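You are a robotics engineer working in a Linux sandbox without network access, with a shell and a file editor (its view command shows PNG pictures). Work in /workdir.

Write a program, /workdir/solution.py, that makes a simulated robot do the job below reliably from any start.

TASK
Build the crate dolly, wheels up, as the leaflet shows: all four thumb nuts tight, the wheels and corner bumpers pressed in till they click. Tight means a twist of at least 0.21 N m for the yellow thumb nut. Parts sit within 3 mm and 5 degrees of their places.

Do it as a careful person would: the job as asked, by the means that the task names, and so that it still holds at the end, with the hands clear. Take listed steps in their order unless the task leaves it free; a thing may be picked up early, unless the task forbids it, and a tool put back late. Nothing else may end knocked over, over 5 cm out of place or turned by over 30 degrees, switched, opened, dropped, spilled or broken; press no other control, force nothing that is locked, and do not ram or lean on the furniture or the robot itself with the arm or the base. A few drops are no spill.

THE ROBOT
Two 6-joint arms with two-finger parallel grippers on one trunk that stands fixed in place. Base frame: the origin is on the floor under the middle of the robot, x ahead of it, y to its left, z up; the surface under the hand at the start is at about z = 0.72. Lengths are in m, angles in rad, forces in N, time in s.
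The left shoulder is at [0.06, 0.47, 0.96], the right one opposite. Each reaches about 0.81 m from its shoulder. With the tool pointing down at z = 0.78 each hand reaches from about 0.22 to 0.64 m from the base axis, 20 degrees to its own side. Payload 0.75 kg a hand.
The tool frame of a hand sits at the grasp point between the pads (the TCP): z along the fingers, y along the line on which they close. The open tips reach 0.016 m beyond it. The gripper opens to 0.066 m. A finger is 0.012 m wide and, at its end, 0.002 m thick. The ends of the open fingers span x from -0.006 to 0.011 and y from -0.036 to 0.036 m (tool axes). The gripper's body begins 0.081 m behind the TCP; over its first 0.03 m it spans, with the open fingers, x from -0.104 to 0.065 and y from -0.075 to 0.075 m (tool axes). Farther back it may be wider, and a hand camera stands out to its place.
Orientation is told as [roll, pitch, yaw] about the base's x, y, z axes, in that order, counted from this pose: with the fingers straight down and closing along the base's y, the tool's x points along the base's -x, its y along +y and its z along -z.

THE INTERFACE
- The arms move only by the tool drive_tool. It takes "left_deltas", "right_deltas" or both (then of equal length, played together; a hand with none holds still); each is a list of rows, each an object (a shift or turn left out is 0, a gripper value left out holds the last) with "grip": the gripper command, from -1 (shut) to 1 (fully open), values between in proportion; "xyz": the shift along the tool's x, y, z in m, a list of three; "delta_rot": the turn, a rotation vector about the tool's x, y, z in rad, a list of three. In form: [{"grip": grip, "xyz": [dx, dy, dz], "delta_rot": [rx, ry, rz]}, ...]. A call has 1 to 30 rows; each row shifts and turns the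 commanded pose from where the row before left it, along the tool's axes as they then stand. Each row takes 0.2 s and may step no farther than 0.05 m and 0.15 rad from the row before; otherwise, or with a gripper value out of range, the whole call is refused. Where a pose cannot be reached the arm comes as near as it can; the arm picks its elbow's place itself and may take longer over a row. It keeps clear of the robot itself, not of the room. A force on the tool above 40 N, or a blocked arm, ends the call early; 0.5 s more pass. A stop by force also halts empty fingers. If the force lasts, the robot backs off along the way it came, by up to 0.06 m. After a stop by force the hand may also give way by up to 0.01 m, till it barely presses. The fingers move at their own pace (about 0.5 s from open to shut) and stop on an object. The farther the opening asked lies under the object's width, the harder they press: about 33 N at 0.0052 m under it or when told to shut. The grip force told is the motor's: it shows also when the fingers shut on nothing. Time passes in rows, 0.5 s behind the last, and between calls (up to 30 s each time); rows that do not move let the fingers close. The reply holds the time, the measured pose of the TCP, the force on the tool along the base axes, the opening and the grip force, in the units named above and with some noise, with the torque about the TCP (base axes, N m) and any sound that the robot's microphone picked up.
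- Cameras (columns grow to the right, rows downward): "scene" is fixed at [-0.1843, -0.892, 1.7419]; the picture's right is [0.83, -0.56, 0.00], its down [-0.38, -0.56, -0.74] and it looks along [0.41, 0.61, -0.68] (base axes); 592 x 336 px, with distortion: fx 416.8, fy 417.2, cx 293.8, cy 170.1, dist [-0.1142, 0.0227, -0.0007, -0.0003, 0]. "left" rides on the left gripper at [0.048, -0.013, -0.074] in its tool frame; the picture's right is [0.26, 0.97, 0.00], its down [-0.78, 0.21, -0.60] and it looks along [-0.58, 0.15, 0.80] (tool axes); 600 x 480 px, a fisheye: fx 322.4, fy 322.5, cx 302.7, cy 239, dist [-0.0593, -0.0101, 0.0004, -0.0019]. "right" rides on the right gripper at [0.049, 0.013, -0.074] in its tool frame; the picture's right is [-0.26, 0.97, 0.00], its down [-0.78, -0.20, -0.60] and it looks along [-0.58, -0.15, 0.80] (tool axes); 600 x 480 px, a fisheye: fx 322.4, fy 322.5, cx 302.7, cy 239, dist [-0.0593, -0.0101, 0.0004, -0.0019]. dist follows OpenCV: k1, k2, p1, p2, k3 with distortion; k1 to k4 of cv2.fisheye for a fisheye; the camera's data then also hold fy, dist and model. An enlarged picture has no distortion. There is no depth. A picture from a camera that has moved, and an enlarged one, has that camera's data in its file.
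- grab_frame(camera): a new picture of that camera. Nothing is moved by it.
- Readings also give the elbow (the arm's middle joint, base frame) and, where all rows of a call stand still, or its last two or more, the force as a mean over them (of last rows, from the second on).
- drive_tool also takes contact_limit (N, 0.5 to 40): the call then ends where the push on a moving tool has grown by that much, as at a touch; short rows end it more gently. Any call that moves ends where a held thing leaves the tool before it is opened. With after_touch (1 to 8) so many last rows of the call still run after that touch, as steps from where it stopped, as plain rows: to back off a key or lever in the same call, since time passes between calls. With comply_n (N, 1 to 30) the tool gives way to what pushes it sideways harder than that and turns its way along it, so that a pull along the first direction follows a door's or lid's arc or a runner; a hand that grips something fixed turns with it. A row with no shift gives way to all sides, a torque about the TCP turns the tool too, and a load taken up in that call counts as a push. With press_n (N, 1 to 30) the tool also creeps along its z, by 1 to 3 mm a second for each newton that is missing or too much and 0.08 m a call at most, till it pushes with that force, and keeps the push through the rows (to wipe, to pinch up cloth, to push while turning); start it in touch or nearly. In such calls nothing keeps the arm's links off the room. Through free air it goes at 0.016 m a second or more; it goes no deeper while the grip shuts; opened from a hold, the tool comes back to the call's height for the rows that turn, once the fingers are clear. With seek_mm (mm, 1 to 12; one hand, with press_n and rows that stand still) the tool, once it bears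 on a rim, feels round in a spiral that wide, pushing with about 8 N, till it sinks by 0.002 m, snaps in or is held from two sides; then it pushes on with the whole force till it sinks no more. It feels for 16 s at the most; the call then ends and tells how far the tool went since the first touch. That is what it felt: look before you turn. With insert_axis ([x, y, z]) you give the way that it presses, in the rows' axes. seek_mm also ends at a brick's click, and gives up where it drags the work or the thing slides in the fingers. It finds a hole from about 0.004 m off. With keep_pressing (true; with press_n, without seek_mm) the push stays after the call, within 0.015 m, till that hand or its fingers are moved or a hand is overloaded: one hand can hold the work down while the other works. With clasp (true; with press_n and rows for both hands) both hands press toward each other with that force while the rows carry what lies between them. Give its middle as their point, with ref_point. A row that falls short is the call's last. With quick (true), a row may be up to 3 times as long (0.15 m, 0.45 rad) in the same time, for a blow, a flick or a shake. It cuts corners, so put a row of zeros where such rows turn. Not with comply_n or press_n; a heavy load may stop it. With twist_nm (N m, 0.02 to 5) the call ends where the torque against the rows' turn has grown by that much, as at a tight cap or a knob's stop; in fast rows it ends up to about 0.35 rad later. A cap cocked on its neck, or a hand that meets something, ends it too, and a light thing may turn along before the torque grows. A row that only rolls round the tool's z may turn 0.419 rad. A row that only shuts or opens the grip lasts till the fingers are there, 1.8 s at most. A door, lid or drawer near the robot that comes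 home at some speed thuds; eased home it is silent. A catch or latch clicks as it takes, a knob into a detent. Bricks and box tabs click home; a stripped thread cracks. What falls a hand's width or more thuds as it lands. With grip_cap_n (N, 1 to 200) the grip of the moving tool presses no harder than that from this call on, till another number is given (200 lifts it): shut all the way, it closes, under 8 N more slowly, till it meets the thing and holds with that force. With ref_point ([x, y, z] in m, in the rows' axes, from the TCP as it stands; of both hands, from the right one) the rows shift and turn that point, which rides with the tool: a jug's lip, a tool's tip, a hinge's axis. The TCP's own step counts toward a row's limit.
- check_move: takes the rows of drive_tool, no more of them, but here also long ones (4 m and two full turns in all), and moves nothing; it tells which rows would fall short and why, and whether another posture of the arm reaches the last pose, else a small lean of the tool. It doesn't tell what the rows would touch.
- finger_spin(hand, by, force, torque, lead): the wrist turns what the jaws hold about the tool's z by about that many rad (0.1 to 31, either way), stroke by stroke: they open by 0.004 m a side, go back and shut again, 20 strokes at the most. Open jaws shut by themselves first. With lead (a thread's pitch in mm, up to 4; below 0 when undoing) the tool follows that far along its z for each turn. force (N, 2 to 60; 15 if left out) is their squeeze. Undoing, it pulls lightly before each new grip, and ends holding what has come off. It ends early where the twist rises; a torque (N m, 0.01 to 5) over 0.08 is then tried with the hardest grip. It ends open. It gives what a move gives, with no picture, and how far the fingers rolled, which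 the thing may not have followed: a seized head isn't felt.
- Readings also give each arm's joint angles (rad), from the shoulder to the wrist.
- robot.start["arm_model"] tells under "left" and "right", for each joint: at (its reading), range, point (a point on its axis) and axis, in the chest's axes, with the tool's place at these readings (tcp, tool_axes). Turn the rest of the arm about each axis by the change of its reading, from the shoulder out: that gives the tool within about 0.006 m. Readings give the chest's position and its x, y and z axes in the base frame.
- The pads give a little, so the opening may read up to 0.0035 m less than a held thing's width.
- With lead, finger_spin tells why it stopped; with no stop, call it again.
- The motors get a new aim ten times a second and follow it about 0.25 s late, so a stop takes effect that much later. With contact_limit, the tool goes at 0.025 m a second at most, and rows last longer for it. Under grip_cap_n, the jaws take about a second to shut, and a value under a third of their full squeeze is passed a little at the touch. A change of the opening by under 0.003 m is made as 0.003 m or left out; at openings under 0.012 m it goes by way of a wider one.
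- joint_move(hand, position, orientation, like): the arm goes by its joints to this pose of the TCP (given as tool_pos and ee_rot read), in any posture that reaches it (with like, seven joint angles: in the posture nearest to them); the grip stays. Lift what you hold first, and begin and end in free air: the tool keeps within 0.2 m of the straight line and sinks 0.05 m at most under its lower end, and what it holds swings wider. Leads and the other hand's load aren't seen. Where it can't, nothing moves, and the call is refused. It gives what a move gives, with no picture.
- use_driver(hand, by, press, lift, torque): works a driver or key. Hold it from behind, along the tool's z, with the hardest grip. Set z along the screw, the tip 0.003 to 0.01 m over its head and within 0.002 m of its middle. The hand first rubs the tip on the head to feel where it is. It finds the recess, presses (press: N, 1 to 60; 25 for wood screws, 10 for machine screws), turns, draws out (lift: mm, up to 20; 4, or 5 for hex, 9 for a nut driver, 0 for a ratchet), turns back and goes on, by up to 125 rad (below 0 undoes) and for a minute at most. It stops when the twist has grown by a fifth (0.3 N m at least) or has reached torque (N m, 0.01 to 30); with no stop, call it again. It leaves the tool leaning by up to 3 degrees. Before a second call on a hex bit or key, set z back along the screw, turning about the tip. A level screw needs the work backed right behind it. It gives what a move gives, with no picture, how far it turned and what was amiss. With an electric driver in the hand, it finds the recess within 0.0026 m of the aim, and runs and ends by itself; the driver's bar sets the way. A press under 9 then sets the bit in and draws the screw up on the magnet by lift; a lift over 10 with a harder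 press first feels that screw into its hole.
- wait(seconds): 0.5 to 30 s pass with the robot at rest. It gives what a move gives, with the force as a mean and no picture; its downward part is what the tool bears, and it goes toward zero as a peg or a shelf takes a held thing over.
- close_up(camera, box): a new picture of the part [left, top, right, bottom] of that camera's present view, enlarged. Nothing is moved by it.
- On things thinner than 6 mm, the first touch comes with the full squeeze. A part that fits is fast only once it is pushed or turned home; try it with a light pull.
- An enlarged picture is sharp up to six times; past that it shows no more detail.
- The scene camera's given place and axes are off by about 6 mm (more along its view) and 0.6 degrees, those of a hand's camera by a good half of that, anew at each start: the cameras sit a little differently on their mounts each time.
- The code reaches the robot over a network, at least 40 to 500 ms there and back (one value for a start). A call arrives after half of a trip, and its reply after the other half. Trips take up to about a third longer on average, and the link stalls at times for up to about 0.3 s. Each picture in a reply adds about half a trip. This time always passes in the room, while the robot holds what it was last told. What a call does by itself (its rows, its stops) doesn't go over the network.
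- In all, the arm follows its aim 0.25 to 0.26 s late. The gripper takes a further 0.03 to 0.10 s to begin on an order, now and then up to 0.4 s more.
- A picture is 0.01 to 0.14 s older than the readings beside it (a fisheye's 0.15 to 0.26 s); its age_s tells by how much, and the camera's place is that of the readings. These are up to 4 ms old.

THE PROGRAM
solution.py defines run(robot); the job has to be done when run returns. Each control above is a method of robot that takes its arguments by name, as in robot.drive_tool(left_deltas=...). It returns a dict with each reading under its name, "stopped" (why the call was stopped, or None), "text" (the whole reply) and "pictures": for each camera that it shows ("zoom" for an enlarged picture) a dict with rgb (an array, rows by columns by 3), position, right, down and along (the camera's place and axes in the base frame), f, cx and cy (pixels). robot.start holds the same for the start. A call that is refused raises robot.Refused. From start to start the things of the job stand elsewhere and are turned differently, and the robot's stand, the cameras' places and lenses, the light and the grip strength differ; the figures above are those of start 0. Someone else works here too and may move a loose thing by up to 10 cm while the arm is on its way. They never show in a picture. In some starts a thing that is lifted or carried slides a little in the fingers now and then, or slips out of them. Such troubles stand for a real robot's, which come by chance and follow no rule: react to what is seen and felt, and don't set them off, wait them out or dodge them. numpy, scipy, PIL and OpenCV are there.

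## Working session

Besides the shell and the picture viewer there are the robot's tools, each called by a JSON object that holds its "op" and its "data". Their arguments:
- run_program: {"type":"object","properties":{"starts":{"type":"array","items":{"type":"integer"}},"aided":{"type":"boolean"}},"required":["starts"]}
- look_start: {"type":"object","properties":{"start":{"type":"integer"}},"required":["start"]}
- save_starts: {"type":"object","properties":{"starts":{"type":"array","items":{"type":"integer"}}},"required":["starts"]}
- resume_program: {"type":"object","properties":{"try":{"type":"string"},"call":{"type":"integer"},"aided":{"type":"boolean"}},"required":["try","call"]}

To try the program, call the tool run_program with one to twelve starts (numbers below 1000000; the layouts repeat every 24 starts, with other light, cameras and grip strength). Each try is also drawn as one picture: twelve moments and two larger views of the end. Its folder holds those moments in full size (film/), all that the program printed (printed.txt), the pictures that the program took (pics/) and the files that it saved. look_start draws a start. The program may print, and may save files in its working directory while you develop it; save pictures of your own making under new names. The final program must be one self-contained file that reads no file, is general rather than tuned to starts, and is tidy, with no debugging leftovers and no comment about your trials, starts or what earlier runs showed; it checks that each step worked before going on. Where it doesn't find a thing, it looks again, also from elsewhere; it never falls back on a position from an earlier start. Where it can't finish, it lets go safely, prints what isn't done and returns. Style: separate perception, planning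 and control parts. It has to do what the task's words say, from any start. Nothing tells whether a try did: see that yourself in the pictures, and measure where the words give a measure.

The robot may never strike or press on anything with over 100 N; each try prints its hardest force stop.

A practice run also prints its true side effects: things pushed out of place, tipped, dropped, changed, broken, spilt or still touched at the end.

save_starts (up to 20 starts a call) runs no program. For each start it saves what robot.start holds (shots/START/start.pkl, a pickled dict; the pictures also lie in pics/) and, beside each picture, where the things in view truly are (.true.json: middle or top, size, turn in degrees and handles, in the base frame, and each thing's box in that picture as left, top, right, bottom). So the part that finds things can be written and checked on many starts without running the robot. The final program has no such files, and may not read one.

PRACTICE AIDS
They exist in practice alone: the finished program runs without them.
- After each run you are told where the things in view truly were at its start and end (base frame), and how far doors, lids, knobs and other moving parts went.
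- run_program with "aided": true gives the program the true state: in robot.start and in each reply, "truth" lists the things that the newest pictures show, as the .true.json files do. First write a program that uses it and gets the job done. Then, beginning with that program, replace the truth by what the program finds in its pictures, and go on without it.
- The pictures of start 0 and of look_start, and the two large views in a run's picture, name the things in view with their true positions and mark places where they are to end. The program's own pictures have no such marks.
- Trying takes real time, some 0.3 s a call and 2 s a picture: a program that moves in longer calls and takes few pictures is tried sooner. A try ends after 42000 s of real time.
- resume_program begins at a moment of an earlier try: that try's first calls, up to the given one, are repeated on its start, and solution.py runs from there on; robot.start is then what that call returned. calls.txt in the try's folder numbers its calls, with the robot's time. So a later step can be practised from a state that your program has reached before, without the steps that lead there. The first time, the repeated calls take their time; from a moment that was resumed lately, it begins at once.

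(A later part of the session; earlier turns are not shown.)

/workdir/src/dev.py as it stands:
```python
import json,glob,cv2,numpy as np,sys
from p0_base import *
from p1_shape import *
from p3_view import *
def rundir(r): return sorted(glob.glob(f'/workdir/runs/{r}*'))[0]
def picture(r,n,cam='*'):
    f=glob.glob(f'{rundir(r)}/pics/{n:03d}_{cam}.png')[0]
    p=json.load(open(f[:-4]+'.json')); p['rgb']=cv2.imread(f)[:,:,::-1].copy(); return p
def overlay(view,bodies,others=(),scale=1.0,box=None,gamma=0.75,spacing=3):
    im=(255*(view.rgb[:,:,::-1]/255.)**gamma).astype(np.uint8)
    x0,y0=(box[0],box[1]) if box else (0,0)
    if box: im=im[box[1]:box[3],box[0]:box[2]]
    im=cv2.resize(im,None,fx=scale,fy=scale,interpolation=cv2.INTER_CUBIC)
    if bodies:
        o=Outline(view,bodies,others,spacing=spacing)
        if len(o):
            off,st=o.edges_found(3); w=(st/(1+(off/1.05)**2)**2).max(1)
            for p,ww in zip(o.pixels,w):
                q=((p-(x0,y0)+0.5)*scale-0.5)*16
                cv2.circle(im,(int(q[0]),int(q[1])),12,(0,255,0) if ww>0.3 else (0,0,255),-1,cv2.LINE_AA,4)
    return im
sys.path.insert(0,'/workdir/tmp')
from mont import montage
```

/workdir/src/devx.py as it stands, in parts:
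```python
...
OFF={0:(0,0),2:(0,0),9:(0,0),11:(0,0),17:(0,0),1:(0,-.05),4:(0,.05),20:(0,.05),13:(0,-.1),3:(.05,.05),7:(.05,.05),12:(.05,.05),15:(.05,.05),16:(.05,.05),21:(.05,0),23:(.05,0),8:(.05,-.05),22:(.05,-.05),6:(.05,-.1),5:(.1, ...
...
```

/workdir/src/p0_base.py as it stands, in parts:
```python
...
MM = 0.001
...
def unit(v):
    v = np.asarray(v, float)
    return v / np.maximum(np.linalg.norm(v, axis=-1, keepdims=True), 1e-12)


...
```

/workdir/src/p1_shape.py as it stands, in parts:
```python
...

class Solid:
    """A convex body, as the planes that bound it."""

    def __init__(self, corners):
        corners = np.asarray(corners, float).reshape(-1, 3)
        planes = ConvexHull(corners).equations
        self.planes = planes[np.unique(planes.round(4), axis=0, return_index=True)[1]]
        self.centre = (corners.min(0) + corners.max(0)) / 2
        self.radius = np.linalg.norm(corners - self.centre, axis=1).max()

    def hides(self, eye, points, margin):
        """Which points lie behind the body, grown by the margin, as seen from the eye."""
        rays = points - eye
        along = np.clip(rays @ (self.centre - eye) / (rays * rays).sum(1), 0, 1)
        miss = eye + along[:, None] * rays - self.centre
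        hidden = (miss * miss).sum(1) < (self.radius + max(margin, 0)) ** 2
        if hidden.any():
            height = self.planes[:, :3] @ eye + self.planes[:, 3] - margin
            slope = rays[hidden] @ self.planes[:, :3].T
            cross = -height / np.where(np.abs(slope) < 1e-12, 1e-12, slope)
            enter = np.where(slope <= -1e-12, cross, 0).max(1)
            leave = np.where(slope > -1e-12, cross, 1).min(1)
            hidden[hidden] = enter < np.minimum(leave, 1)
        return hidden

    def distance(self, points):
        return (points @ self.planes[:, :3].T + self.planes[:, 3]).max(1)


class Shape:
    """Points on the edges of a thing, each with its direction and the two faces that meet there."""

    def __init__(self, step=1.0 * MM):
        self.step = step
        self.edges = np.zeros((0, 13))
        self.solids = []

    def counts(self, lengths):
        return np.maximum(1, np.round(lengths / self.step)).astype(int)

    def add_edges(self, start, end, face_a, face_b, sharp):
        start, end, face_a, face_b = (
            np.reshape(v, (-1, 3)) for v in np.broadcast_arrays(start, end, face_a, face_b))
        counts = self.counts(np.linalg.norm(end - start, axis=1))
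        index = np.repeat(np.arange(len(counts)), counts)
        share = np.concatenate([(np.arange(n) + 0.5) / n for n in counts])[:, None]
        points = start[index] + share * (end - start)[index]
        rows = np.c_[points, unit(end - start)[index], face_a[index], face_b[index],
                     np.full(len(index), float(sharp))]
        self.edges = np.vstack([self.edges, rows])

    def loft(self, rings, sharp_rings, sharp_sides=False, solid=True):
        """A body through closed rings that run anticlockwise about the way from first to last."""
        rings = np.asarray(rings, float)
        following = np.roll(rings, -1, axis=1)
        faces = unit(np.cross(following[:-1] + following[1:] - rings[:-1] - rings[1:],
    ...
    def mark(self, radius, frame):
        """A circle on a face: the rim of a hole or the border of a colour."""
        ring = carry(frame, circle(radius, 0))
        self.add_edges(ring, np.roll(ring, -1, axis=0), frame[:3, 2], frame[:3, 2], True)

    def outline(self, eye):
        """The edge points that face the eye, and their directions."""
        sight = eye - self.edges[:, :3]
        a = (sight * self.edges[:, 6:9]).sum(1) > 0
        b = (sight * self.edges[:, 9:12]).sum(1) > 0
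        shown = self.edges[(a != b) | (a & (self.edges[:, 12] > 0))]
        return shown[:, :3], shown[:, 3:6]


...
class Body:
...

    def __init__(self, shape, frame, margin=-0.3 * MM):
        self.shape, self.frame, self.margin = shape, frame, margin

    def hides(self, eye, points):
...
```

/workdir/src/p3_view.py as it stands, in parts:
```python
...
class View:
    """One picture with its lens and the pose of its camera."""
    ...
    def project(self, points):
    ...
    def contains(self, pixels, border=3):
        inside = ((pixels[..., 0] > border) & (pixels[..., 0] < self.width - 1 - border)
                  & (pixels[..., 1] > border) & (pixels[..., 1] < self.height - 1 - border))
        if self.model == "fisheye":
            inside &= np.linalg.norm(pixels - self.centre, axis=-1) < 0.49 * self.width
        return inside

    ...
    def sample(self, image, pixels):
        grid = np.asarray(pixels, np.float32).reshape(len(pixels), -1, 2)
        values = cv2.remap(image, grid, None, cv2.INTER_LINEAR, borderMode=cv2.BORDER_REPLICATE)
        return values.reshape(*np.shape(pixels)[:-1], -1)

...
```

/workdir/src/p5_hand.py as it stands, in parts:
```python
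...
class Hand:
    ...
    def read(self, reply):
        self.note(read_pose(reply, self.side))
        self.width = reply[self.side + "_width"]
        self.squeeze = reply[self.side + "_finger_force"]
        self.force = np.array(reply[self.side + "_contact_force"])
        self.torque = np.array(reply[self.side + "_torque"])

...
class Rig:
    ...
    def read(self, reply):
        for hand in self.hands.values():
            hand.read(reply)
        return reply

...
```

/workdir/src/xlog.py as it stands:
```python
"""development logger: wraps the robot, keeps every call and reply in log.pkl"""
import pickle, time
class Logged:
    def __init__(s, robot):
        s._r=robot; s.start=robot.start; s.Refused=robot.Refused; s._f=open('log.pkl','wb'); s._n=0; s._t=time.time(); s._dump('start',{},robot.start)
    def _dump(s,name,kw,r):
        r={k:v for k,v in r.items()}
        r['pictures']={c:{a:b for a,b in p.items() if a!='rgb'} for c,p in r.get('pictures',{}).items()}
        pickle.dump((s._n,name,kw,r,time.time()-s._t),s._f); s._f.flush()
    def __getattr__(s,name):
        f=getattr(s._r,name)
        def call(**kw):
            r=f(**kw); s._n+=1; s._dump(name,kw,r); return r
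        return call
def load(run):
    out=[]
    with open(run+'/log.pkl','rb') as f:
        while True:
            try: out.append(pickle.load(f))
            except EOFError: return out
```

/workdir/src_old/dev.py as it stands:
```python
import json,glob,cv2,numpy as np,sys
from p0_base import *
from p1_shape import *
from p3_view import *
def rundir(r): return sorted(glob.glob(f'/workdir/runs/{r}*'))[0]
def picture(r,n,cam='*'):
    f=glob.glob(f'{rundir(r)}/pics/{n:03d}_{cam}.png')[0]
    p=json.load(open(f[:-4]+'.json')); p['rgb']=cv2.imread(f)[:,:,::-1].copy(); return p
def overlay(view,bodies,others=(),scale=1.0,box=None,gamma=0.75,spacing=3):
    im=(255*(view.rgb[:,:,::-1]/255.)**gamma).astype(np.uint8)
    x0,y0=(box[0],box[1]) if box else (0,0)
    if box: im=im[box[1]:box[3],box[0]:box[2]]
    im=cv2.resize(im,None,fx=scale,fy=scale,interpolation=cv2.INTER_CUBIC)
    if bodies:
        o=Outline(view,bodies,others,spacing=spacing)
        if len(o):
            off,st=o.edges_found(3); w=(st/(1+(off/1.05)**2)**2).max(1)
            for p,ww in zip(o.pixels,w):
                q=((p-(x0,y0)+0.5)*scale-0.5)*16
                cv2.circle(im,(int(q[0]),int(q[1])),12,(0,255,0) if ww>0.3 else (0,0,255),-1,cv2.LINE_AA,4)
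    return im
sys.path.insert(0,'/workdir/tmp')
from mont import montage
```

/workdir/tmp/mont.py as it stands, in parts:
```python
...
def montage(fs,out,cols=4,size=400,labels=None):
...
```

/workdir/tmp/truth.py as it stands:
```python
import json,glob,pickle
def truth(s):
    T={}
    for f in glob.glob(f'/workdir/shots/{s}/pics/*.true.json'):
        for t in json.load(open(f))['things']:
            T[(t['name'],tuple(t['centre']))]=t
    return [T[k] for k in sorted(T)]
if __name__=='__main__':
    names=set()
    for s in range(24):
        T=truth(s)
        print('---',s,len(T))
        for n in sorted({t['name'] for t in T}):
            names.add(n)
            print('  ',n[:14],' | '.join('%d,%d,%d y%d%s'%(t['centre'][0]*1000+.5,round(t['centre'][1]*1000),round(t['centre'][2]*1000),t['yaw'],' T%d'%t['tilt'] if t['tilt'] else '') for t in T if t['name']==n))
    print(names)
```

{"op": "run_program", "data": {"starts": [24,25,26,27,28,29,30,31,32,33,34,35]}}

```text
start 24: the program ran to its end; ended at 71 s after 51 calls; force stops 0; side effects: none; picture: runs/017_start24/film.png
truly, at the start (base frame, m): dolly brace middle [0.307, 0.142, 0.74], turned -90.0 degrees; dolly brace middle [0.307, -0.202, 0.74], turned -90.0 degrees; wheel fork middle [0.416, 0.228, 0.747], turned -90.0 degrees; wheel fork middle [0.543, 0.228, 0.747], turned -90.0 degrees; wheel fork middle [0.415, -0.288, 0.747], turned -90.0 degrees; wheel fork middle [0.542, -0.288, 0.747], turned -90.0 degrees; yellow thumb nut middle [0.249, 0.135, 0.728], turned 79.0 degrees; dolly wheel middle [0.541, 0.473, 0.739], turned 72.0 degrees; corner bumper middle [0.436, 0.355, 0.736], turned -78.0 degrees; yellow thumb nut middle [0.456, 0.426, 0.728], turned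 94.0 degrees; dolly wheel middle [0.61, 0.34, 0.745], turned -20.0 degrees; corner bumper middle [0.547, 0.363, 0.736], turned -90.0 degrees; yellow thumb nut middle [0.377, -0.355, 0.734], turned -90.0 degrees; dolly wheel middle [0.457, -0.358, 0.751], turned -90.0 degrees; corner bumper middle [0.395, -0.44, 0.736], turned 124.0 degrees; yellow thumb nut middle [0.295, -0.425, 0.734], turned 108.0 degrees
truly, at the end (base frame, m): dolly brace middle [0.307, 0.142, 0.74], turned -90.0 degrees; dolly brace middle [0.307, -0.202, 0.74], turned -90.0 degrees; wheel fork middle [0.416, 0.228, 0.747], turned -90.0 degrees; wheel fork middle [0.543, 0.228, 0.747], turned -90.0 degrees; wheel fork middle [0.415, -0.288, 0.747], turned -90.0 degrees; wheel fork middle [0.542, -0.288, 0.747], turned -90.0 degrees; yellow thumb nut middle [0.249, 0.135, 0.728], turned 79.0 degrees; dolly wheel middle [0.541, 0.473, 0.739], turned 72.0 degrees; corner bumper middle [0.436, 0.355, 0.736], turned -78.0 degrees; yellow thumb nut middle [0.456, 0.426, 0.728], turned 94.0 degrees; dolly wheel middle [0.61, 0.34, 0.745], turned -20.0 degrees; corner bumper middle [0.547, 0.363, 0.736], turned -90.0 degrees; yellow thumb nut middle [0.377, -0.355, 0.734], turned -90.0 degrees; dolly wheel middle [0.457, -0.358, 0.751], turned -90.0 degrees; corner bumper middle [0.395, -0.44, 0.736], turned 124.0 degrees; yellow thumb nut middle [0.295, -0.425, 0.734], turned 108.0 degrees

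start 25: the program ran to its end; ended at 80 s after 51 calls; force stops 0; side effects: none; picture: runs/017_start25/film.png
truly, at the start (base frame, m): dolly brace middle [0.307, 0.092, 0.74], turned -90.0 degrees; dolly brace middle [0.307, -0.252, 0.74], turned -90.0 degrees; wheel fork middle [0.416, 0.178, 0.747], turned -90.0 degrees; wheel fork middle [0.543, 0.178, 0.747], turned -90.0 degrees; wheel fork middle [0.415, -0.338, 0.747], turned -90.0 degrees; wheel fork middle [0.542, -0.338, 0.747], turned -90.0 degrees; yellow thumb nut middle [0.401, 0.243, 0.734], turned 26.0 degrees; dolly wheel middle [0.57, 0.423, 0.739], turned 91.0 degrees; corner bumper middle [0.337, 0.352, 0.734], turned -52.0 degrees; yellow thumb nut middle [0.318, 0.298, 0.734], turned 89.0 degrees; dolly wheel middle [0.606, 0.255, 0.745], turned -88.0 degrees; corner bumper middle [0.547, 0.313, 0.736], turned -90.0 degrees; yellow thumb nut middle [0.377, -0.405, 0.734], turned -90.0 degrees; dolly wheel middle [0.457, -0.408, 0.751], turned -90.0 degrees; corner bumper middle [0.603, -0.524, 0.73], turned -42.0 degrees; yellow thumb nut middle [0.545, -0.529, 0.728], turned 175.0 degrees
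truly, at the end (base frame, m): dolly brace middle [0.307, 0.092, 0.74], turned -90.0 degrees; dolly brace middle [0.307, -0.252, 0.74], turned -90.0 degrees; wheel fork middle [0.416, 0.178, 0.747], turned -90.0 degrees; wheel fork middle [0.543, 0.178, 0.747], turned -90.0 degrees; wheel fork middle [0.415, -0.338, 0.747], turned -90.0 degrees; wheel fork middle [0.542, -0.338, 0.747], turned -90.0 degrees; yellow thumb nut middle [0.401, 0.243, 0.734], turned 26.0 degrees; dolly wheel middle [0.57, 0.423, 0.739], turned 91.0 degrees; corner bumper middle [0.337, 0.352, 0.734], turned -52.0 degrees; dolly wheel middle [0.606, 0.255, 0.745], turned -88.0 degrees; corner bumper middle [0.547, 0.313, 0.736], turned -90.0 degrees; yellow thumb nut middle [0.377, -0.405, 0.734], turned -90.0 degrees; dolly wheel middle [0.457, -0.408, 0.751], turned -90.0 degrees; corner bumper middle [0.603, -0.524, 0.73], turned -42.0 degrees; yellow thumb nut middle [0.545, -0.529, 0.728], turned 175.0 degrees; dolly wheel middle [0.546, -0.395, 0.745], turned 179.0 degrees

start 26: the program ran to its end; ended at 81 s after 51 calls; force stops 0; side effects: none; picture: runs/017_start26/film.png
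truly, at the start (base frame, m): dolly brace middle [0.307, 0.142, 0.74], turned -90.0 degrees; dolly brace middle [0.307, -0.202, 0.74], turned -90.0 degrees; wheel fork middle [0.399, 0.306, 0.747], turned 176.0 degrees; wheel fork middle [0.543, 0.228, 0.747], turned -90.0 degrees; wheel fork middle [0.415, -0.288, 0.747], turned -90.0 degrees; wheel fork middle [0.542, -0.288, 0.747], turned -90.0 degrees; yellow thumb nut middle [0.471, 0.346, 0.734], turned 111.0 degrees; dolly wheel middle [0.487, 0.439, 0.739], turned -55.0 degrees; corner bumper middle [0.295, 0.389, 0.736], turned 38.0 degrees; yellow thumb nut middle [0.452, 0.28, 0.734], turned -10.0 degrees; dolly wheel middle [0.547, 0.298, 0.751], turned -90.0 degrees; corner bumper middle [0.547, 0.363, 0.736], turned -90.0 degrees; yellow thumb nut middle [0.377, -0.355, 0.734], turned -90.0 degrees; dolly wheel middle [0.457, -0.358, 0.751], turned -90.0 degrees; corner bumper middle [0.457, -0.485, 0.73], turned -59.0 degrees; yellow thumb nut middle [0.377, -0.42, 0.734], turned -90.0 degrees
truly, at the end (base frame, m): dolly brace middle [0.307, 0.142, 0.74], turned -90.0 degrees; dolly brace middle [0.307, -0.202, 0.74], turned -90.0 degrees; wheel fork middle [0.399, 0.306, 0.747], turned 176.0 degrees; wheel fork middle [0.543, 0.228, 0.747], turned -90.0 degrees; wheel fork middle [0.415, -0.288, 0.747], turned -90.0 degrees; wheel fork middle [0.542, -0.288, 0.747], turned -90.0 degrees; yellow thumb nut middle [0.471, 0.346, 0.734], turned 111.0 degrees; dolly wheel middle [0.487, 0.439, 0.739], turned -55.0 degrees; corner bumper middle [0.295, 0.389, 0.736], turned 38.0 degrees; yellow thumb nut middle [0.452, 0.28, 0.734], turned -10.0 degrees; dolly wheel middle [0.547, 0.298, 0.751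], turned -90.0 degrees; corner bumper middle [0.547, 0.363, 0.736], turned -90.0 degrees; yellow thumb nut middle [0.377, -0.355, 0.734], turned -90.0 degrees; dolly wheel middle [0.457, -0.358, 0.751], turned -90.0 degrees; corner bumper middle [0.457, -0.485, 0.73], turned -59.0 degrees; yellow thumb nut middle [0.377, -0.42, 0.734], turned -90.0 degrees

start 27: the program ran to its end; ended at 69 s after 51 calls; force stops 0; side effects: none; picture: runs/017_start27/film.png
truly, at the start (base frame, m): dolly brace middle [0.357, 0.192, 0.74], turned -90.0 degrees; dolly brace middle [0.357, -0.152, 0.74], turned -90.0 degrees; wheel fork middle [0.465, 0.32, 0.747], turned 17.0 degrees; wheel fork middle [0.592, 0.278, 0.747], turned -90.0 degrees; wheel fork middle [0.465, -0.238, 0.747], turned -90.0 degrees; wheel fork middle [0.632, -0.248, 0.747], turned -80.0 degrees; yellow thumb nut middle [0.548, 0.519, 0.728], turned 76.0 degrees; dolly wheel middle [0.464, 0.417, 0.745], turned 83.0 degrees; corner bumper middle [0.467, 0.499, 0.73], turned -68.0 degrees; yellow thumb nut middle [0.523, 0.428, 0.734], turned 78.0 degrees; dolly wheel middle [0.595, 0.358, 0.745], turned 167.0 degrees; yellow thumb nut middle [0.427, -0.305, 0.734], turned -90.0 degrees; dolly wheel middle [0.507, -0.308, 0.751], turned -90.0 degrees; corner bumper middle [0.413, -0.392, 0.736], turned -114.0 degrees; yellow thumb nut middle [0.671, -0.387, 0.731], turned -89.0 degrees; dolly wheel middle [0.676, -0.315, 0.741], turned 0.0 degrees
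truly, at the end (base frame, m): dolly brace middle [0.357, 0.192, 0.74], turned -90.0 degrees; dolly brace middle [0.357, -0.152, 0.74], turned -90.0 degrees; wheel fork middle [0.465, 0.32, 0.747], turned 17.0 degrees; wheel fork middle [0.592, 0.278, 0.747], turned -90.0 degrees; wheel fork middle [0.465, -0.238, 0.747], turned -90.0 degrees; wheel fork middle [0.632, -0.248, 0.747], turned -80.0 degrees; yellow thumb nut middle [0.548, 0.519, 0.728], turned 76.0 degrees; dolly wheel middle [0.464, 0.417, 0.745], turned 83.0 degrees; corner bumper middle [0.467, 0.499, 0.73], turned -68.0 degrees; yellow thumb nut middle [0.523, 0.428, 0.734], turned 78.0 degrees; dolly wheel middle [0.595, 0.358, 0.745], turned 167.0 degrees; corner bumper middle [0.597, 0.413, 0.736], turned -90.0 degrees; yellow thumb nut middle [0.427, -0.305, 0.734], turned -90.0 degrees; corner bumper middle [0.413, -0.392, 0.736], turned -114.0 degrees; yellow thumb nut middle [0.671, -0.387, 0.731], turned -89.0 degrees; dolly wheel middle [0.676, -0.315, 0.741], turned 0.0 degrees

start 28: the program ran to its end; ended at 63 s after 51 calls; force stops 0; side effects: none; picture: runs/017_start28/film.png
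truly, at the start (base frame, m): dolly brace middle [0.307, 0.192, 0.74], turned -90.0 degrees; dolly brace middle [0.307, -0.152, 0.74], turned -90.0 degrees; wheel fork middle [0.424, 0.295, 0.747], turned 12.0 degrees; wheel fork middle [0.542, 0.278, 0.747], turned -90.0 degrees; wheel fork middle [0.415, -0.238, 0.747], turned -90.0 degrees; wheel fork middle [0.542, -0.238, 0.747], turned -90.0 degrees; yellow thumb nut middle [0.333, 0.521, 0.728], turned 113.0 degrees; dolly wheel middle [0.282, 0.436, 0.745], turned 131.0 degrees; corner bumper middle [0.503, 0.506, 0.73], turned 13.0 degrees; yellow thumb nut middle [0.354, 0.45, 0.728], turned 78.0 degrees; dolly wheel middle [0.505, 0.391, 0.745], turned 116.0 degrees; corner bumper middle [0.607, 0.405, 0.736], turned -158.0 degrees; yellow thumb nut middle [0.377, -0.305, 0.734], turned -90.0 degrees; dolly wheel middle [0.429, -0.304, 0.745], turned -79.0 degrees; corner bumper middle [0.436, -0.421, 0.73], turned 65.0 degrees; yellow thumb nut middle [0.515, -0.337, 0.734], turned 171.0 degrees
truly, at the end (base frame, m): dolly brace middle [0.307, 0.192, 0.74], turned -90.0 degrees; dolly brace middle [0.307, -0.152, 0.74], turned -90.0 degrees; wheel fork middle [0.424, 0.295, 0.747], turned 12.0 degrees; wheel fork middle [0.542, 0.278, 0.747], turned -90.0 degrees; wheel fork middle [0.415, -0.238, 0.747], turned -90.0 degrees; wheel fork middle [0.542, -0.238, 0.747], turned -90.0 degrees; yellow thumb nut middle [0.333, 0.521, 0.728], turned 113.0 degrees; dolly wheel middle [0.282, 0.436, 0.745], turned 131.0 degrees; corner bumper middle [0.503, 0.506, 0.73], turned 13.0 degrees; yellow thumb nut middle [0.354, 0.45, 0.728], turned 78.0 degrees; dolly wheel middle [0.505, 0.391, 0.745],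 turned 116.0 degrees; corner bumper middle [0.607, 0.405, 0.736], turned -158.0 degrees; yellow thumb nut middle [0.377, -0.305, 0.734], turned -90.0 degrees; corner bumper middle [0.436, -0.421, 0.73], turned 65.0 degrees; dolly wheel middle [0.626, -0.302, 0.741], turned 0.0 degrees; corner bumper middle [0.53, -0.408, 0.735], turned -84.0 degrees

start 29: the program ran to its end; ended at 82 s after 51 calls; force stops 0; side effects: none; picture: runs/017_start29/film.png
truly, at the start (base frame, m): dolly brace middle [0.407, 0.192, 0.74], turned -90.0 degrees; dolly brace middle [0.407, -0.152, 0.74], turned -90.0 degrees; wheel fork middle [0.516, 0.278, 0.747], turned -90.0 degrees; wheel fork middle [0.643, 0.278, 0.747], turned -90.0 degrees; wheel fork middle [0.515, -0.238, 0.747], turned -90.0 degrees; wheel fork middle [0.642, -0.238, 0.747], turned -90.0 degrees; yellow thumb nut middle [0.388, 0.487, 0.728], turned -164.0 degrees; dolly wheel middle [0.486, 0.464, 0.739], turned 5.0 degrees; corner bumper middle [0.5, 0.408, 0.736], turned -1.0 degrees; yellow thumb nut middle [0.634, 0.494, 0.728], turned 96.0 degrees; dolly wheel middle [0.691, 0.34, 0.745], turned 10.0 degrees; corner bumper middle [0.674, 0.414, 0.736], turned -180.0 degrees; yellow thumb nut middle [0.499, -0.313, 0.734], turned -145.0 degrees; dolly wheel middle [0.557, -0.308, 0.751], turned -90.0 degrees; corner bumper middle [0.729, -0.433, 0.73], turned 81.0 degrees; yellow thumb nut middle [0.391, -0.382, 0.734], turned -8.0 degrees
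truly, at the end (base frame, m): dolly brace middle [0.407, 0.192, 0.74], turned -90.0 degrees; dolly brace middle [0.407, -0.152, 0.74], turned -90.0 degrees; wheel fork middle [0.516, 0.278, 0.747], turned -90.0 degrees; wheel fork middle [0.643, 0.278, 0.747], turned -90.0 degrees; wheel fork middle [0.515, -0.238, 0.747], turned -90.0 degrees; wheel fork middle [0.642, -0.238, 0.747], turned -90.0 degrees; yellow thumb nut middle [0.388, 0.487, 0.728], turned -164.0 degrees; dolly wheel middle [0.486, 0.464, 0.739], turned 5.0 degrees; corner bumper middle [0.5, 0.408, 0.736], turned -1.0 degrees; yellow thumb nut middle [0.634, 0.494, 0.728], turned 96.0 degrees; dolly wheel middle [0.691, 0.34, 0.745], turned 10.0 degrees; corner bumper middle [0.674, 0.414, 0.736], turned -180.0 degrees; yellow thumb nut middle [0.499, -0.313, 0.734], turned -145.0 degrees; dolly wheel middle [0.557, -0.308, 0.751], turned -90.0 degrees; corner bumper middle [0.729, -0.433, 0.73], turned 81.0 degrees; yellow thumb nut middle [0.391, -0.382, 0.734], turned -8.0 degrees

start 30: the program ran to its end; ended at 67 s after 51 calls; force stops 0; side effects: none; picture: runs/017_start30/film.png
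truly, at the start (base frame, m): dolly brace middle [0.357, 0.042, 0.74], turned -90.0 degrees; dolly brace middle [0.357, -0.302, 0.74], turned -90.0 degrees; wheel fork middle [0.466, 0.128, 0.747], turned -90.0 degrees; wheel fork middle [0.593, 0.128, 0.747], turned -90.0 degrees; wheel fork middle [0.474, -0.401, 0.747], turned 88.0 degrees; wheel fork middle [0.592, -0.388, 0.747], turned -90.0 degrees; yellow thumb nut middle [0.369, 0.256, 0.734], turned 127.0 degrees; dolly wheel middle [0.438, 0.307, 0.739], turned 94.0 degrees; corner bumper middle [0.535, 0.343, 0.73], turned -173.0 degrees; yellow thumb nut middle [0.301, 0.106, 0.728], turned -121.0 degrees; dolly wheel middle [0.597, 0.198, 0.751], turned -90.0 degrees; corner bumper middle [0.62, 0.267, 0.736], turned -64.0 degrees; yellow thumb nut middle [0.427, -0.455, 0.734], turned -90.0 degrees; dolly wheel middle [0.507, -0.458, 0.751], turned -90.0 degrees; corner bumper middle [0.651, -0.532, 0.736], turned 112.0 degrees; dolly wheel middle [0.697, -0.463, 0.739], turned -11.0 degrees
truly, at the end (base frame, m): dolly brace middle [0.357, 0.042, 0.74], turned -90.0 degrees; dolly brace middle [0.357, -0.302, 0.74], turned -90.0 degrees; wheel fork middle [0.466, 0.128, 0.747], turned -90.0 degrees; wheel fork middle [0.593, 0.128, 0.747], turned -90.0 degrees; wheel fork middle [0.474, -0.401, 0.747], turned 88.0 degrees; wheel fork middle [0.592, -0.388, 0.747], turned -90.0 degrees; corner bumper middle [0.535, 0.343, 0.73], turned -173.0 degrees; yellow thumb nut middle [0.301, 0.106, 0.728], turned -121.0 degrees; dolly wheel middle [0.597, 0.198, 0.751], turned -90.0 degrees; corner bumper middle [0.62, 0.267, 0.736], turned -64.0 degrees; yellow thumb nut middle [0.427, -0.455, 0.734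], turned -90.0 degrees; dolly wheel middle [0.507, -0.458, 0.751], turned -90.0 degrees; corner bumper middle [0.651, -0.532, 0.736], turned 112.0 degrees; yellow thumb nut middle [0.515, -0.579, 0.728], turned -114.0 degrees; dolly wheel middle [0.697, -0.463, 0.739], turned -11.0 degrees; corner bumper middle [0.448, -0.522, 0.736], turned -94.0 degrees

start 31: the program ran to its end; ended at 71 s after 51 calls; force stops 0; side effects: none; picture: runs/017_start31/film.png
truly, at the start (base frame, m): dolly brace middle [0.357, 0.192, 0.74], turned -90.0 degrees; dolly brace middle [0.357, -0.152, 0.74], turned -90.0 degrees; wheel fork middle [0.478, 0.486, 0.741], turned -87.0 degrees; wheel fork middle [0.637, 0.258, 0.747], turned -90.0 degrees; wheel fork middle [0.47, -0.222, 0.747], turned -104.0 degrees; wheel fork middle [0.592, -0.238, 0.747], turned -90.0 degrees; yellow thumb nut middle [0.293, 0.08, 0.728], turned 54.0 degrees; dolly wheel middle [0.434, 0.364, 0.745], turned -110.0 degrees; corner bumper middle [0.451, 0.286, 0.736], turned -113.0 degrees; yellow thumb nut middle [0.296, 0.211, 0.728], turned 114.0 degrees; dolly wheel middle [0.597, 0.348, 0.751], turned -90.0 degrees; corner bumper middle [0.664, 0.332, 0.736], turned 86.0 degrees; yellow thumb nut middle [0.427, -0.305, 0.734], turned -90.0 degrees; dolly wheel middle [0.507, -0.308, 0.751], turned -90.0 degrees; corner bumper middle [0.336, -0.375, 0.736], turned 3.0 degrees; yellow thumb nut middle [0.416, -0.395, 0.734], turned 46.0 degrees
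truly, at the end (base frame, m): dolly brace middle [0.357, 0.192, 0.74], turned -90.0 degrees; dolly brace middle [0.357, -0.152, 0.74], turned -90.0 degrees; wheel fork middle [0.478, 0.486, 0.741], turned -87.0 degrees; wheel fork middle [0.637, 0.258, 0.747], turned -90.0 degrees; wheel fork middle [0.47, -0.222, 0.747], turned -104.0 degrees; wheel fork middle [0.592, -0.238, 0.747], turned -90.0 degrees; yellow thumb nut middle [0.293, 0.08, 0.728], turned 54.0 degrees; dolly wheel middle [0.434, 0.364, 0.745], turned -110.0 degrees; corner bumper middle [0.451, 0.286, 0.736], turned -113.0 degrees; yellow thumb nut middle [0.296, 0.211, 0.728], turned 114.0 degrees; dolly wheel middle [0.597, 0.348, 0.751], turned -90.0 degrees; corner bumper middle [0.664, 0.332, 0.736], turned 86.0 degrees; yellow thumb nut middle [0.427, -0.305, 0.734], turned -90.0 degrees; dolly wheel middle [0.507, -0.308, 0.751], turned -90.0 degrees; corner bumper middle [0.336, -0.375, 0.736], turned 3.0 degrees; yellow thumb nut middle [0.416, -0.395, 0.734], turned 46.0 degrees

start 32: the program ran to its end; ended at 73 s after 51 calls; force stops 0; side effects: none; picture: runs/017_start32/film.png
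truly, at the start (base frame, m): dolly brace middle [0.357, 0.092, 0.74], turned -90.0 degrees; dolly brace middle [0.357, -0.252, 0.74], turned -90.0 degrees; wheel fork middle [0.465, 0.178, 0.747], turned -90.0 degrees; wheel fork middle [0.604, 0.18, 0.747], turned 81.0 degrees; wheel fork middle [0.465, -0.338, 0.747], turned -90.0 degrees; wheel fork middle [0.601, -0.339, 0.747], turned 84.0 degrees; yellow thumb nut middle [0.646, 0.397, 0.728], turned -13.0 degrees; dolly wheel middle [0.51, 0.305, 0.745], turned -168.0 degrees; corner bumper middle [0.574, 0.412, 0.73], turned 60.0 degrees; yellow thumb nut middle [0.403, 0.305, 0.734], turned -116.0 degrees; dolly wheel middle [0.656, 0.273, 0.745], turned 71.0 degrees; corner bumper middle [0.597, 0.313, 0.736], turned -90.0 degrees; yellow thumb nut middle [0.427, -0.405, 0.734], turned -90.0 degrees; dolly wheel middle [0.507, -0.408, 0.751], turned -90.0 degrees; corner bumper middle [0.539, -0.507, 0.735], turned 172.0 degrees; yellow thumb nut middle [0.336, -0.508, 0.731], turned 143.0 degrees
truly, at the end (base frame, m): dolly brace middle [0.357, 0.092, 0.74], turned -90.0 degrees; dolly brace middle [0.357, -0.252, 0.74], turned -90.0 degrees; wheel fork middle [0.465, 0.178, 0.747], turned -90.0 degrees; wheel fork middle [0.604, 0.18, 0.747], turned 81.0 degrees; wheel fork middle [0.601, -0.339, 0.747], turned 84.0 degrees; yellow thumb nut middle [0.646, 0.397, 0.728], turned -13.0 degrees; dolly wheel middle [0.51, 0.305, 0.745], turned -168.0 degrees; corner bumper middle [0.574, 0.412, 0.73], turned 60.0 degrees; yellow thumb nut middle [0.403, 0.305, 0.734], turned -116.0 degrees; dolly wheel middle [0.656, 0.273, 0.745], turned 71.0 degrees; corner bumper middle [0.597, 0.313, 0.736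], turned -90.0 degrees; yellow thumb nut middle [0.427, -0.405, 0.734], turned -90.0 degrees; dolly wheel middle [0.507, -0.408, 0.751], turned -90.0 degrees; corner bumper middle [0.539, -0.507, 0.735], turned 172.0 degrees; yellow thumb nut middle [0.336, -0.508, 0.731], turned 143.0 degrees; dolly wheel middle [0.697, -0.392, 0.739], turned 165.0 degrees

start 33: the program ran to its end; ended at 69 s after 51 calls; force stops 0; side effects: none; picture: runs/017_start33/film.png
truly, at the start (base frame, m): dolly brace middle [0.307, 0.142, 0.74], turned -90.0 degrees; dolly brace middle [0.307, -0.202, 0.74], turned -90.0 degrees; wheel fork middle [0.416, 0.228, 0.747], turned -90.0 degrees; wheel fork middle [0.543, 0.228, 0.747], turned -90.0 degrees; wheel fork middle [0.439, -0.271, 0.747], turned 84.0 degrees; wheel fork middle [0.557, -0.275, 0.747], turned 77.0 degrees; yellow thumb nut middle [0.368, 0.352, 0.734], turned -64.0 degrees; dolly wheel middle [0.403, 0.434, 0.739], turned 92.0 degrees; corner bumper middle [0.251, 0.202, 0.73], turned 154.0 degrees; yellow thumb nut middle [0.273, 0.431, 0.728], turned -73.0 degrees; dolly wheel middle [0.504, 0.29, 0.745], turned 20.0 degrees; corner bumper middle [0.524, 0.368, 0.736], turned 135.0 degrees; yellow thumb nut middle [0.373, -0.336, 0.734], turned 96.0 degrees; dolly wheel middle [0.457, -0.358, 0.751], turned -90.0 degrees; corner bumper middle [0.323, -0.482, 0.73], turned 171.0 degrees; yellow thumb nut middle [0.584, -0.412, 0.734], turned -97.0 degrees
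truly, at the end (base frame, m): dolly brace middle [0.307, 0.142, 0.74], turned -90.0 degrees; dolly brace middle [0.307, -0.202, 0.74], turned -90.0 degrees; wheel fork middle [0.416, 0.228, 0.747], turned -90.0 degrees; wheel fork middle [0.543, 0.228, 0.747], turned -90.0 degrees; wheel fork middle [0.439, -0.271, 0.747], turned 84.0 degrees; wheel fork middle [0.557, -0.275, 0.747], turned 77.0 degrees; dolly wheel middle [0.403, 0.434, 0.739], turned 92.0 degrees; yellow thumb nut middle [0.273, 0.431, 0.728], turned -73.0 degrees; dolly wheel middle [0.504, 0.29, 0.745], turned 20.0 degrees; corner bumper middle [0.524, 0.368, 0.736], turned 135.0 degrees; yellow thumb nut middle [0.373, -0.336, 0.734], turned 96.0 degrees; dolly wheel middle [0.457, -0.358, 0.751], turned -90.0 degrees; corner bumper middle [0.323, -0.482, 0.73], turned 171.0 degrees; yellow thumb nut middle [0.584, -0.412, 0.734], turned -97.0 degrees; dolly wheel middle [0.547, -0.358, 0.751], turned -90.0 degrees; corner bumper middle [0.408, -0.48, 0.73], turned -12.0 degrees

start 34: the program ran to its end; ended at 83 s after 51 calls; force stops 0; side effects: none; picture: runs/017_start34/film.png
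truly, at the start (base frame, m): dolly brace middle [0.407, 0.042, 0.74], turned -90.0 degrees; dolly brace middle [0.407, -0.302, 0.74], turned -90.0 degrees; wheel fork middle [0.587, 0.384, 0.741], turned 9.0 degrees; wheel fork middle [0.643, 0.128, 0.747], turned -90.0 degrees; wheel fork middle [0.515, -0.388, 0.747], turned -90.0 degrees; wheel fork middle [0.648, -0.389, 0.747], turned 63.0 degrees; yellow thumb nut middle [0.386, 0.259, 0.734], turned 166.0 degrees; dolly wheel middle [0.531, 0.139, 0.745], turned -83.0 degrees; corner bumper middle [0.443, 0.336, 0.73], turned 55.0 degrees; yellow thumb nut middle [0.502, 0.212, 0.734], turned 101.0 degrees; dolly wheel middle [0.647, 0.198, 0.751], turned -90.0 degrees; corner bumper middle [0.647, 0.263, 0.736], turned -90.0 degrees; yellow thumb nut middle [0.36, -0.379, 0.728], turned -175.0 degrees; dolly wheel middle [0.557, -0.458, 0.751], turned -90.0 degrees; corner bumper middle [0.638, -0.583, 0.73], turned 179.0 degrees; yellow thumb nut middle [0.725, -0.579, 0.728], turned -12.0 degrees
truly, at the end (base frame, m): dolly brace middle [0.407, 0.042, 0.74], turned -90.0 degrees; dolly brace middle [0.407, -0.302, 0.74], turned -90.0 degrees; wheel fork middle [0.587, 0.384, 0.741], turned 9.0 degrees; wheel fork middle [0.643, 0.128, 0.747], turned -90.0 degrees; wheel fork middle [0.515, -0.388, 0.747], turned -90.0 degrees; wheel fork middle [0.648, -0.389, 0.747], turned 63.0 degrees; yellow thumb nut middle [0.386, 0.259, 0.734], turned 166.0 degrees; dolly wheel middle [0.531, 0.139, 0.745], turned -83.0 degrees; corner bumper middle [0.443, 0.336, 0.73], turned 55.0 degrees; yellow thumb nut middle [0.502, 0.212, 0.734], turned 101.0 degrees; dolly wheel middle [0.647, 0.198, 0.751],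 turned -90.0 degrees; corner bumper middle [0.647, 0.263, 0.736], turned -90.0 degrees; yellow thumb nut middle [0.36, -0.379, 0.728], turned -175.0 degrees; dolly wheel middle [0.557, -0.458, 0.751], turned -90.0 degrees; corner bumper middle [0.638, -0.583, 0.73], turned 179.0 degrees; yellow thumb nut middle [0.725, -0.579, 0.728], turned -12.0 degrees

start 35: the program ran to its end; ended at 71 s after 51 calls; force stops 0; side effects: none; picture: runs/017_start35/film.png
truly, at the start (base frame, m): dolly brace middle [0.307, 0.142, 0.74], turned -90.0 degrees; dolly brace middle [0.307, -0.202, 0.74], turned -90.0 degrees; wheel fork middle [0.416, 0.228, 0.747], turned -90.0 degrees; wheel fork middle [0.543, 0.228, 0.747], turned -90.0 degrees; wheel fork middle [0.409, -0.306, 0.747], turned 92.0 degrees; wheel fork middle [0.542, -0.288, 0.747], turned -90.0 degrees; yellow thumb nut middle [0.292, 0.359, 0.734], turned -82.0 degrees; dolly wheel middle [0.405, 0.299, 0.745], turned -161.0 degrees; corner bumper middle [0.46, 0.404, 0.734], turned 79.0 degrees; yellow thumb nut middle [0.319, 0.437, 0.728], turned -122.0 degrees; dolly wheel middle [0.547, 0.298, 0.751], turned -90.0 degrees; corner bumper middle [0.568, 0.362, 0.736], turned -150.0 degrees; yellow thumb nut middle [0.377, -0.355, 0.734], turned -90.0 degrees; dolly wheel middle [0.457, -0.358, 0.751], turned -90.0 degrees; corner bumper middle [0.414, -0.436, 0.736], turned -15.0 degrees; yellow thumb nut middle [0.603, -0.428, 0.734], turned -16.0 degrees
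truly, at the end (base frame, m): dolly brace middle [0.307, 0.142, 0.74], turned -90.0 degrees; dolly brace middle [0.307, -0.202, 0.74], turned -90.0 degrees; wheel fork middle [0.416, 0.228, 0.747], turned -90.0 degrees; wheel fork middle [0.543, 0.228, 0.747], turned -90.0 degrees; wheel fork middle [0.409, -0.306, 0.747], turned 92.0 degrees; yellow thumb nut middle [0.292, 0.359, 0.734], turned -82.0 degrees; dolly wheel middle [0.405, 0.299, 0.745], turned -161.0 degrees; corner bumper middle [0.46, 0.404, 0.734], turned 79.0 degrees; yellow thumb nut middle [0.319, 0.437, 0.728], turned -122.0 degrees; dolly wheel middle [0.547, 0.298, 0.751], turned -90.0 degrees; corner bumper middle [0.568, 0.362, 0.736], turned -150.0 degrees; yellow thumb nut middle [0.377, -0.355, 0.734], turned -90.0 degrees; corner bumper middle [0.414, -0.436, 0.736], turned -15.0 degrees; yellow thumb nut middle [0.603, -0.428, 0.734], turned -16.0 degrees; dolly wheel middle [0.605, -0.351, 0.745], turned 39.0 degrees; corner bumper middle [0.517, -0.471, 0.73], turned -65.0 degrees
```

```bash
cd /workdir && python3 - <<'E'
import re
p='/workdir/src/p1_shape.py'; s=open(p).read()
s=s.replace('''    """Points on the edges of a thing, each with its direction and the two faces that meet there."""

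    def __init__(self, step=1.0 * MM):
        self.step = step
        self.edges = np.zeros((0, 13))
        self.solids = []

    def counts(self, lengths):
        return np.maximum(1, np.round(lengths / self.step)).astype(int)

    def add_edges(self, start, end, face_a, face_b, sharp):
        start, end, face_a, face_b = (
            np.reshape(v, (-1, 3)) for v in np.broadcast_arrays(start, end, face_a, face_b))
''','''    """Points on the edges of a thing, each with its direction and the two faces that meet there.

    Edges take the step, the colour and the weight that are set when they are added.
    """

    def __init__(self, colour=None, step=1.0 * MM, weight=1.0):
        self.colour, self.step, self.weight = colour, step, weight
        self.edges = np.zeros((0, 18))
        self.solids = []

    def counts(self, lengths):
        return np.maximum(1, np.round(lengths / self.step)).astype(int)

    def add_edges(self, start, end, face_a, face_b, sharp, outward=None):
        outward = unit(np.add(face_a, face_b)) if outward is None else outward
        start, end, face_a, face_b, outward = (
            np.reshape(v, (-1, 3)) for v in np.broadcast_arrays(start, end, face_a, face_b, outward))
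''')
s=s.replace('''        rows = np.c_[points, unit(end - start)[index], face_a[index], face_b[index],
                     np.full(len(index), float(sharp))]
''','''        traits = np.tile([sharp, COLOURS.index(self.colour), self.weight], (len(index), 1))
        rows = np.c_[points, unit(end - start)[index], face_a[index], face_b[index], outward[index], traits]
''')
s=s.replace('''        self.add_edges(ring, np.roll(ring, -1, axis=0), frame[:3, 2], frame[:3, 2], True)
''','''        self.add_edges(ring, np.roll(ring, -1, axis=0), frame[:3, 2], frame[:3, 2], MARK,
                       unit(ring - frame[:3, 3]))
''')
s=s.replace('''        """The edge points that face the eye, and their directions."""
        sight = eye - self.edges[:, :3]
        a = (sight * self.edges[:, 6:9]).sum(1) > 0
        b = (sight * self.edges[:, 9:12]).sum(1) > 0
        shown = self.edges[(a != b) | (a & (self.edges[:, 12] > 0))]
        return shown[:, :3], shown[:, 3:6]
''','''        """The edge points that face the eye: place, direction, outward side, colour within, weight."""
        sight = eye - self.edges[:, :3]
        a = (sight * self.edges[:, 6:9]).sum(1) > 0
        b = (sight * self.edges[:, 9:12]).sum(1) > 0
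        shown = (a != b) | (a & (self.edges[:, 15] > 0))
        edges = self.edges[shown]
        colours = edges[:, 16] * ((a != b)[shown] | (edges[:, 15] == MARK))
        return edges[:, :3], edges[:, 3:6], edges[:, 12:15], colours.astype(int), edges[:, 17]
''')
s=s.replace('''class Solid:''','''COLOURS = (None, "blue", "dim", "light", "brass", "yellow", "red", "dark")
MARK = 2


class Solid:''',1)
s=s.replace('''    def __init__(self, shape, frame, margin=-0.3 * MM):
        self.shape, self.frame, self.margin = shape, frame, margin
''','''    def __init__(self, shape, frame, margin=-0.3 * MM, weight=1.0):
        self.shape, self.frame, self.margin, self.weight = shape, frame, margin, weight
''')
open(p,'w').write(s)
E
cat > tmp/cols.py <<'E'
import sys; sys.path.insert(0,'/workdir/src_old')
from devx import *
from dev import picture
from xlog import load
from truth import truth
import glob
# crude colour statistics: pixels of the mat in every picture
for st in range(24,36):
    run=f'017_start{st}'; o={}
    for f in sorted(glob.glob(f'/workdir/runs/{run}/pics/*.png')):
        n,cam=os.path.basename(f)[:-4].split('_')
        if cam=='scene': continue
        v=View(picture(run,int(n),cam)); off=OFF[st-24]
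        P=np.array([(x,y,.726) for x in np.linspace(.35,.59,12) for y in (-.39,-.36,-.33,-.3,.3,.33,.36,.39)])+(off[0],off[1]-.03,0)
        px=v.project(P); k=v.contains(px)&(px[:,1]<190)
        if k.sum()>10: o.setdefault(cam,[]).append(np.median(v.sample(v.rgb,px[k]),0))
    print(st,*[c[0]+' '+' '.join('%d/%d/%d'%tuple(a) for a in l[:6]) for c,l in o.items()],sep=' | ')
E
python3 tmp/cols.py
```

```text
24 | l 105/117/122 95/107/110 98/110/115 99/111/114 94/105/110 84/93/97 | r 108/113/112 102/106/108 92/95/96 91/95/97 98/101/104 77/80/78
25 | l 115/114/114 106/106/105 113/111/111 36/34/32 105/105/106 112/112/111 | r 144/144/144 112/113/113 114/114/112 93/89/56 106/107/107 110/109/110
26 | l 134/134/137 106/105/103 109/109/107 107/107/103 93/91/89 86/85/85 | r 110/110/110 91/90/90 102/101/105 90/85/72 74/57/55 69/69/69
27 | l 94/107/110 106/118/127 83/90/88 87/99/106 86/76/79 | r 125/130/134 105/110/109 105/109/113 81/84/81 82/86/88
28 | l 105/100/91 94/98/96 93/97/95 58/59/55 92/94/93 81/85/84 | r 96/94/83 98/95/92 93/94/81 43/36/26 97/98/98 83/81/80
29 | l 167/169/170 138/138/145 122/122/127 121/123/127 101/99/102 | r 154/153/160 130/132/135 105/107/111 89/90/88 92/94/96
30 | r 109/112/108 93/92/90 49/49/32 96/99/98 88/90/86 77/79/78 | l 94/98/95 92/96/93 87/91/88 85/88/86 83/86/83
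31 | l 83/77/73 107/107/102 93/95/91 96/91/87 92/91/87 90/90/86 | r 124/124/120 100/102/95 99/98/93 83/83/76 83/79/75 101/99/95
32 | l 101/104/103 116/118/124 93/97/101 89/87/92 94/98/101 99/104/109 | r 92/92/93 91/92/91 110/111/112 70/70/67 69/69/69
33 | l 106/117/121 88/94/97 89/98/102 92/99/97 90/92/96 78/85/89 | r 114/114/114 103/106/106 96/97/96 103/106/104 81/83/82 81/82/81
34 | r 114/125/132 123/133/142 89/99/106 103/111/118 93/102/107 | l 128/132/134 104/107/109 100/103/103 86/88/89
35 | l 103/103/93 111/112/106 114/115/107 33/30/24 105/106/100 115/113/107 | r 120/122/117 100/101/97 103/106/98 71/72/44 100/102/99 84/85/82
```

```bash
cd /workdir && cat > tmp/brass.py <<'E'
import sys; sys.path.insert(0,'/workdir/src_old')
from devx import *
from dev import picture,montage
def ramp(v,a,b): return np.clip((v-a)/(b-a),0,1)
ims=[]
for st,k in ((29,0),(31,12),(34,13),(24,5),(32,13),(35,6)):
    run=f'017_start{st}'; fs=sorted(glob.glob(f'/workdir/runs/{run}/pics/*.png'))[3:]
    n,cam=os.path.basename(fs[k])[:-4].split('_'); v=View(picture(run,int(n),cam)); t=v.tone
    lum=t.mean(2); ch=t-lum[...,None]; m=(np.abs(ch).max(2)<.12)&(lum>np.log(90))&(v.rgb.max(2)<250)
    cast=np.median(ch[m],0); ch=ch-cast; r,g,b=np.moveaxis(ch,2,0)
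    y=(r+g)/2-b
    ims+=[v.rgb[:,:,::-1].copy(),(np.dstack([ramp(r-g,0,.3),ramp(y,0,.3),ramp(y,.3,.9)])*255).astype(np.uint8)]
montage([i[:400] for i in ims],'/workdir/tmp/a.png',4,480)
a=cv2.imread('/workdir/tmp/a.png'); cv2.imwrite('/workdir/tmp/a.png',np.vstack([a[i*480:i*480+322] for i in range(3)]))
E
python3 tmp/brass.py
```

```text
(no output)
```

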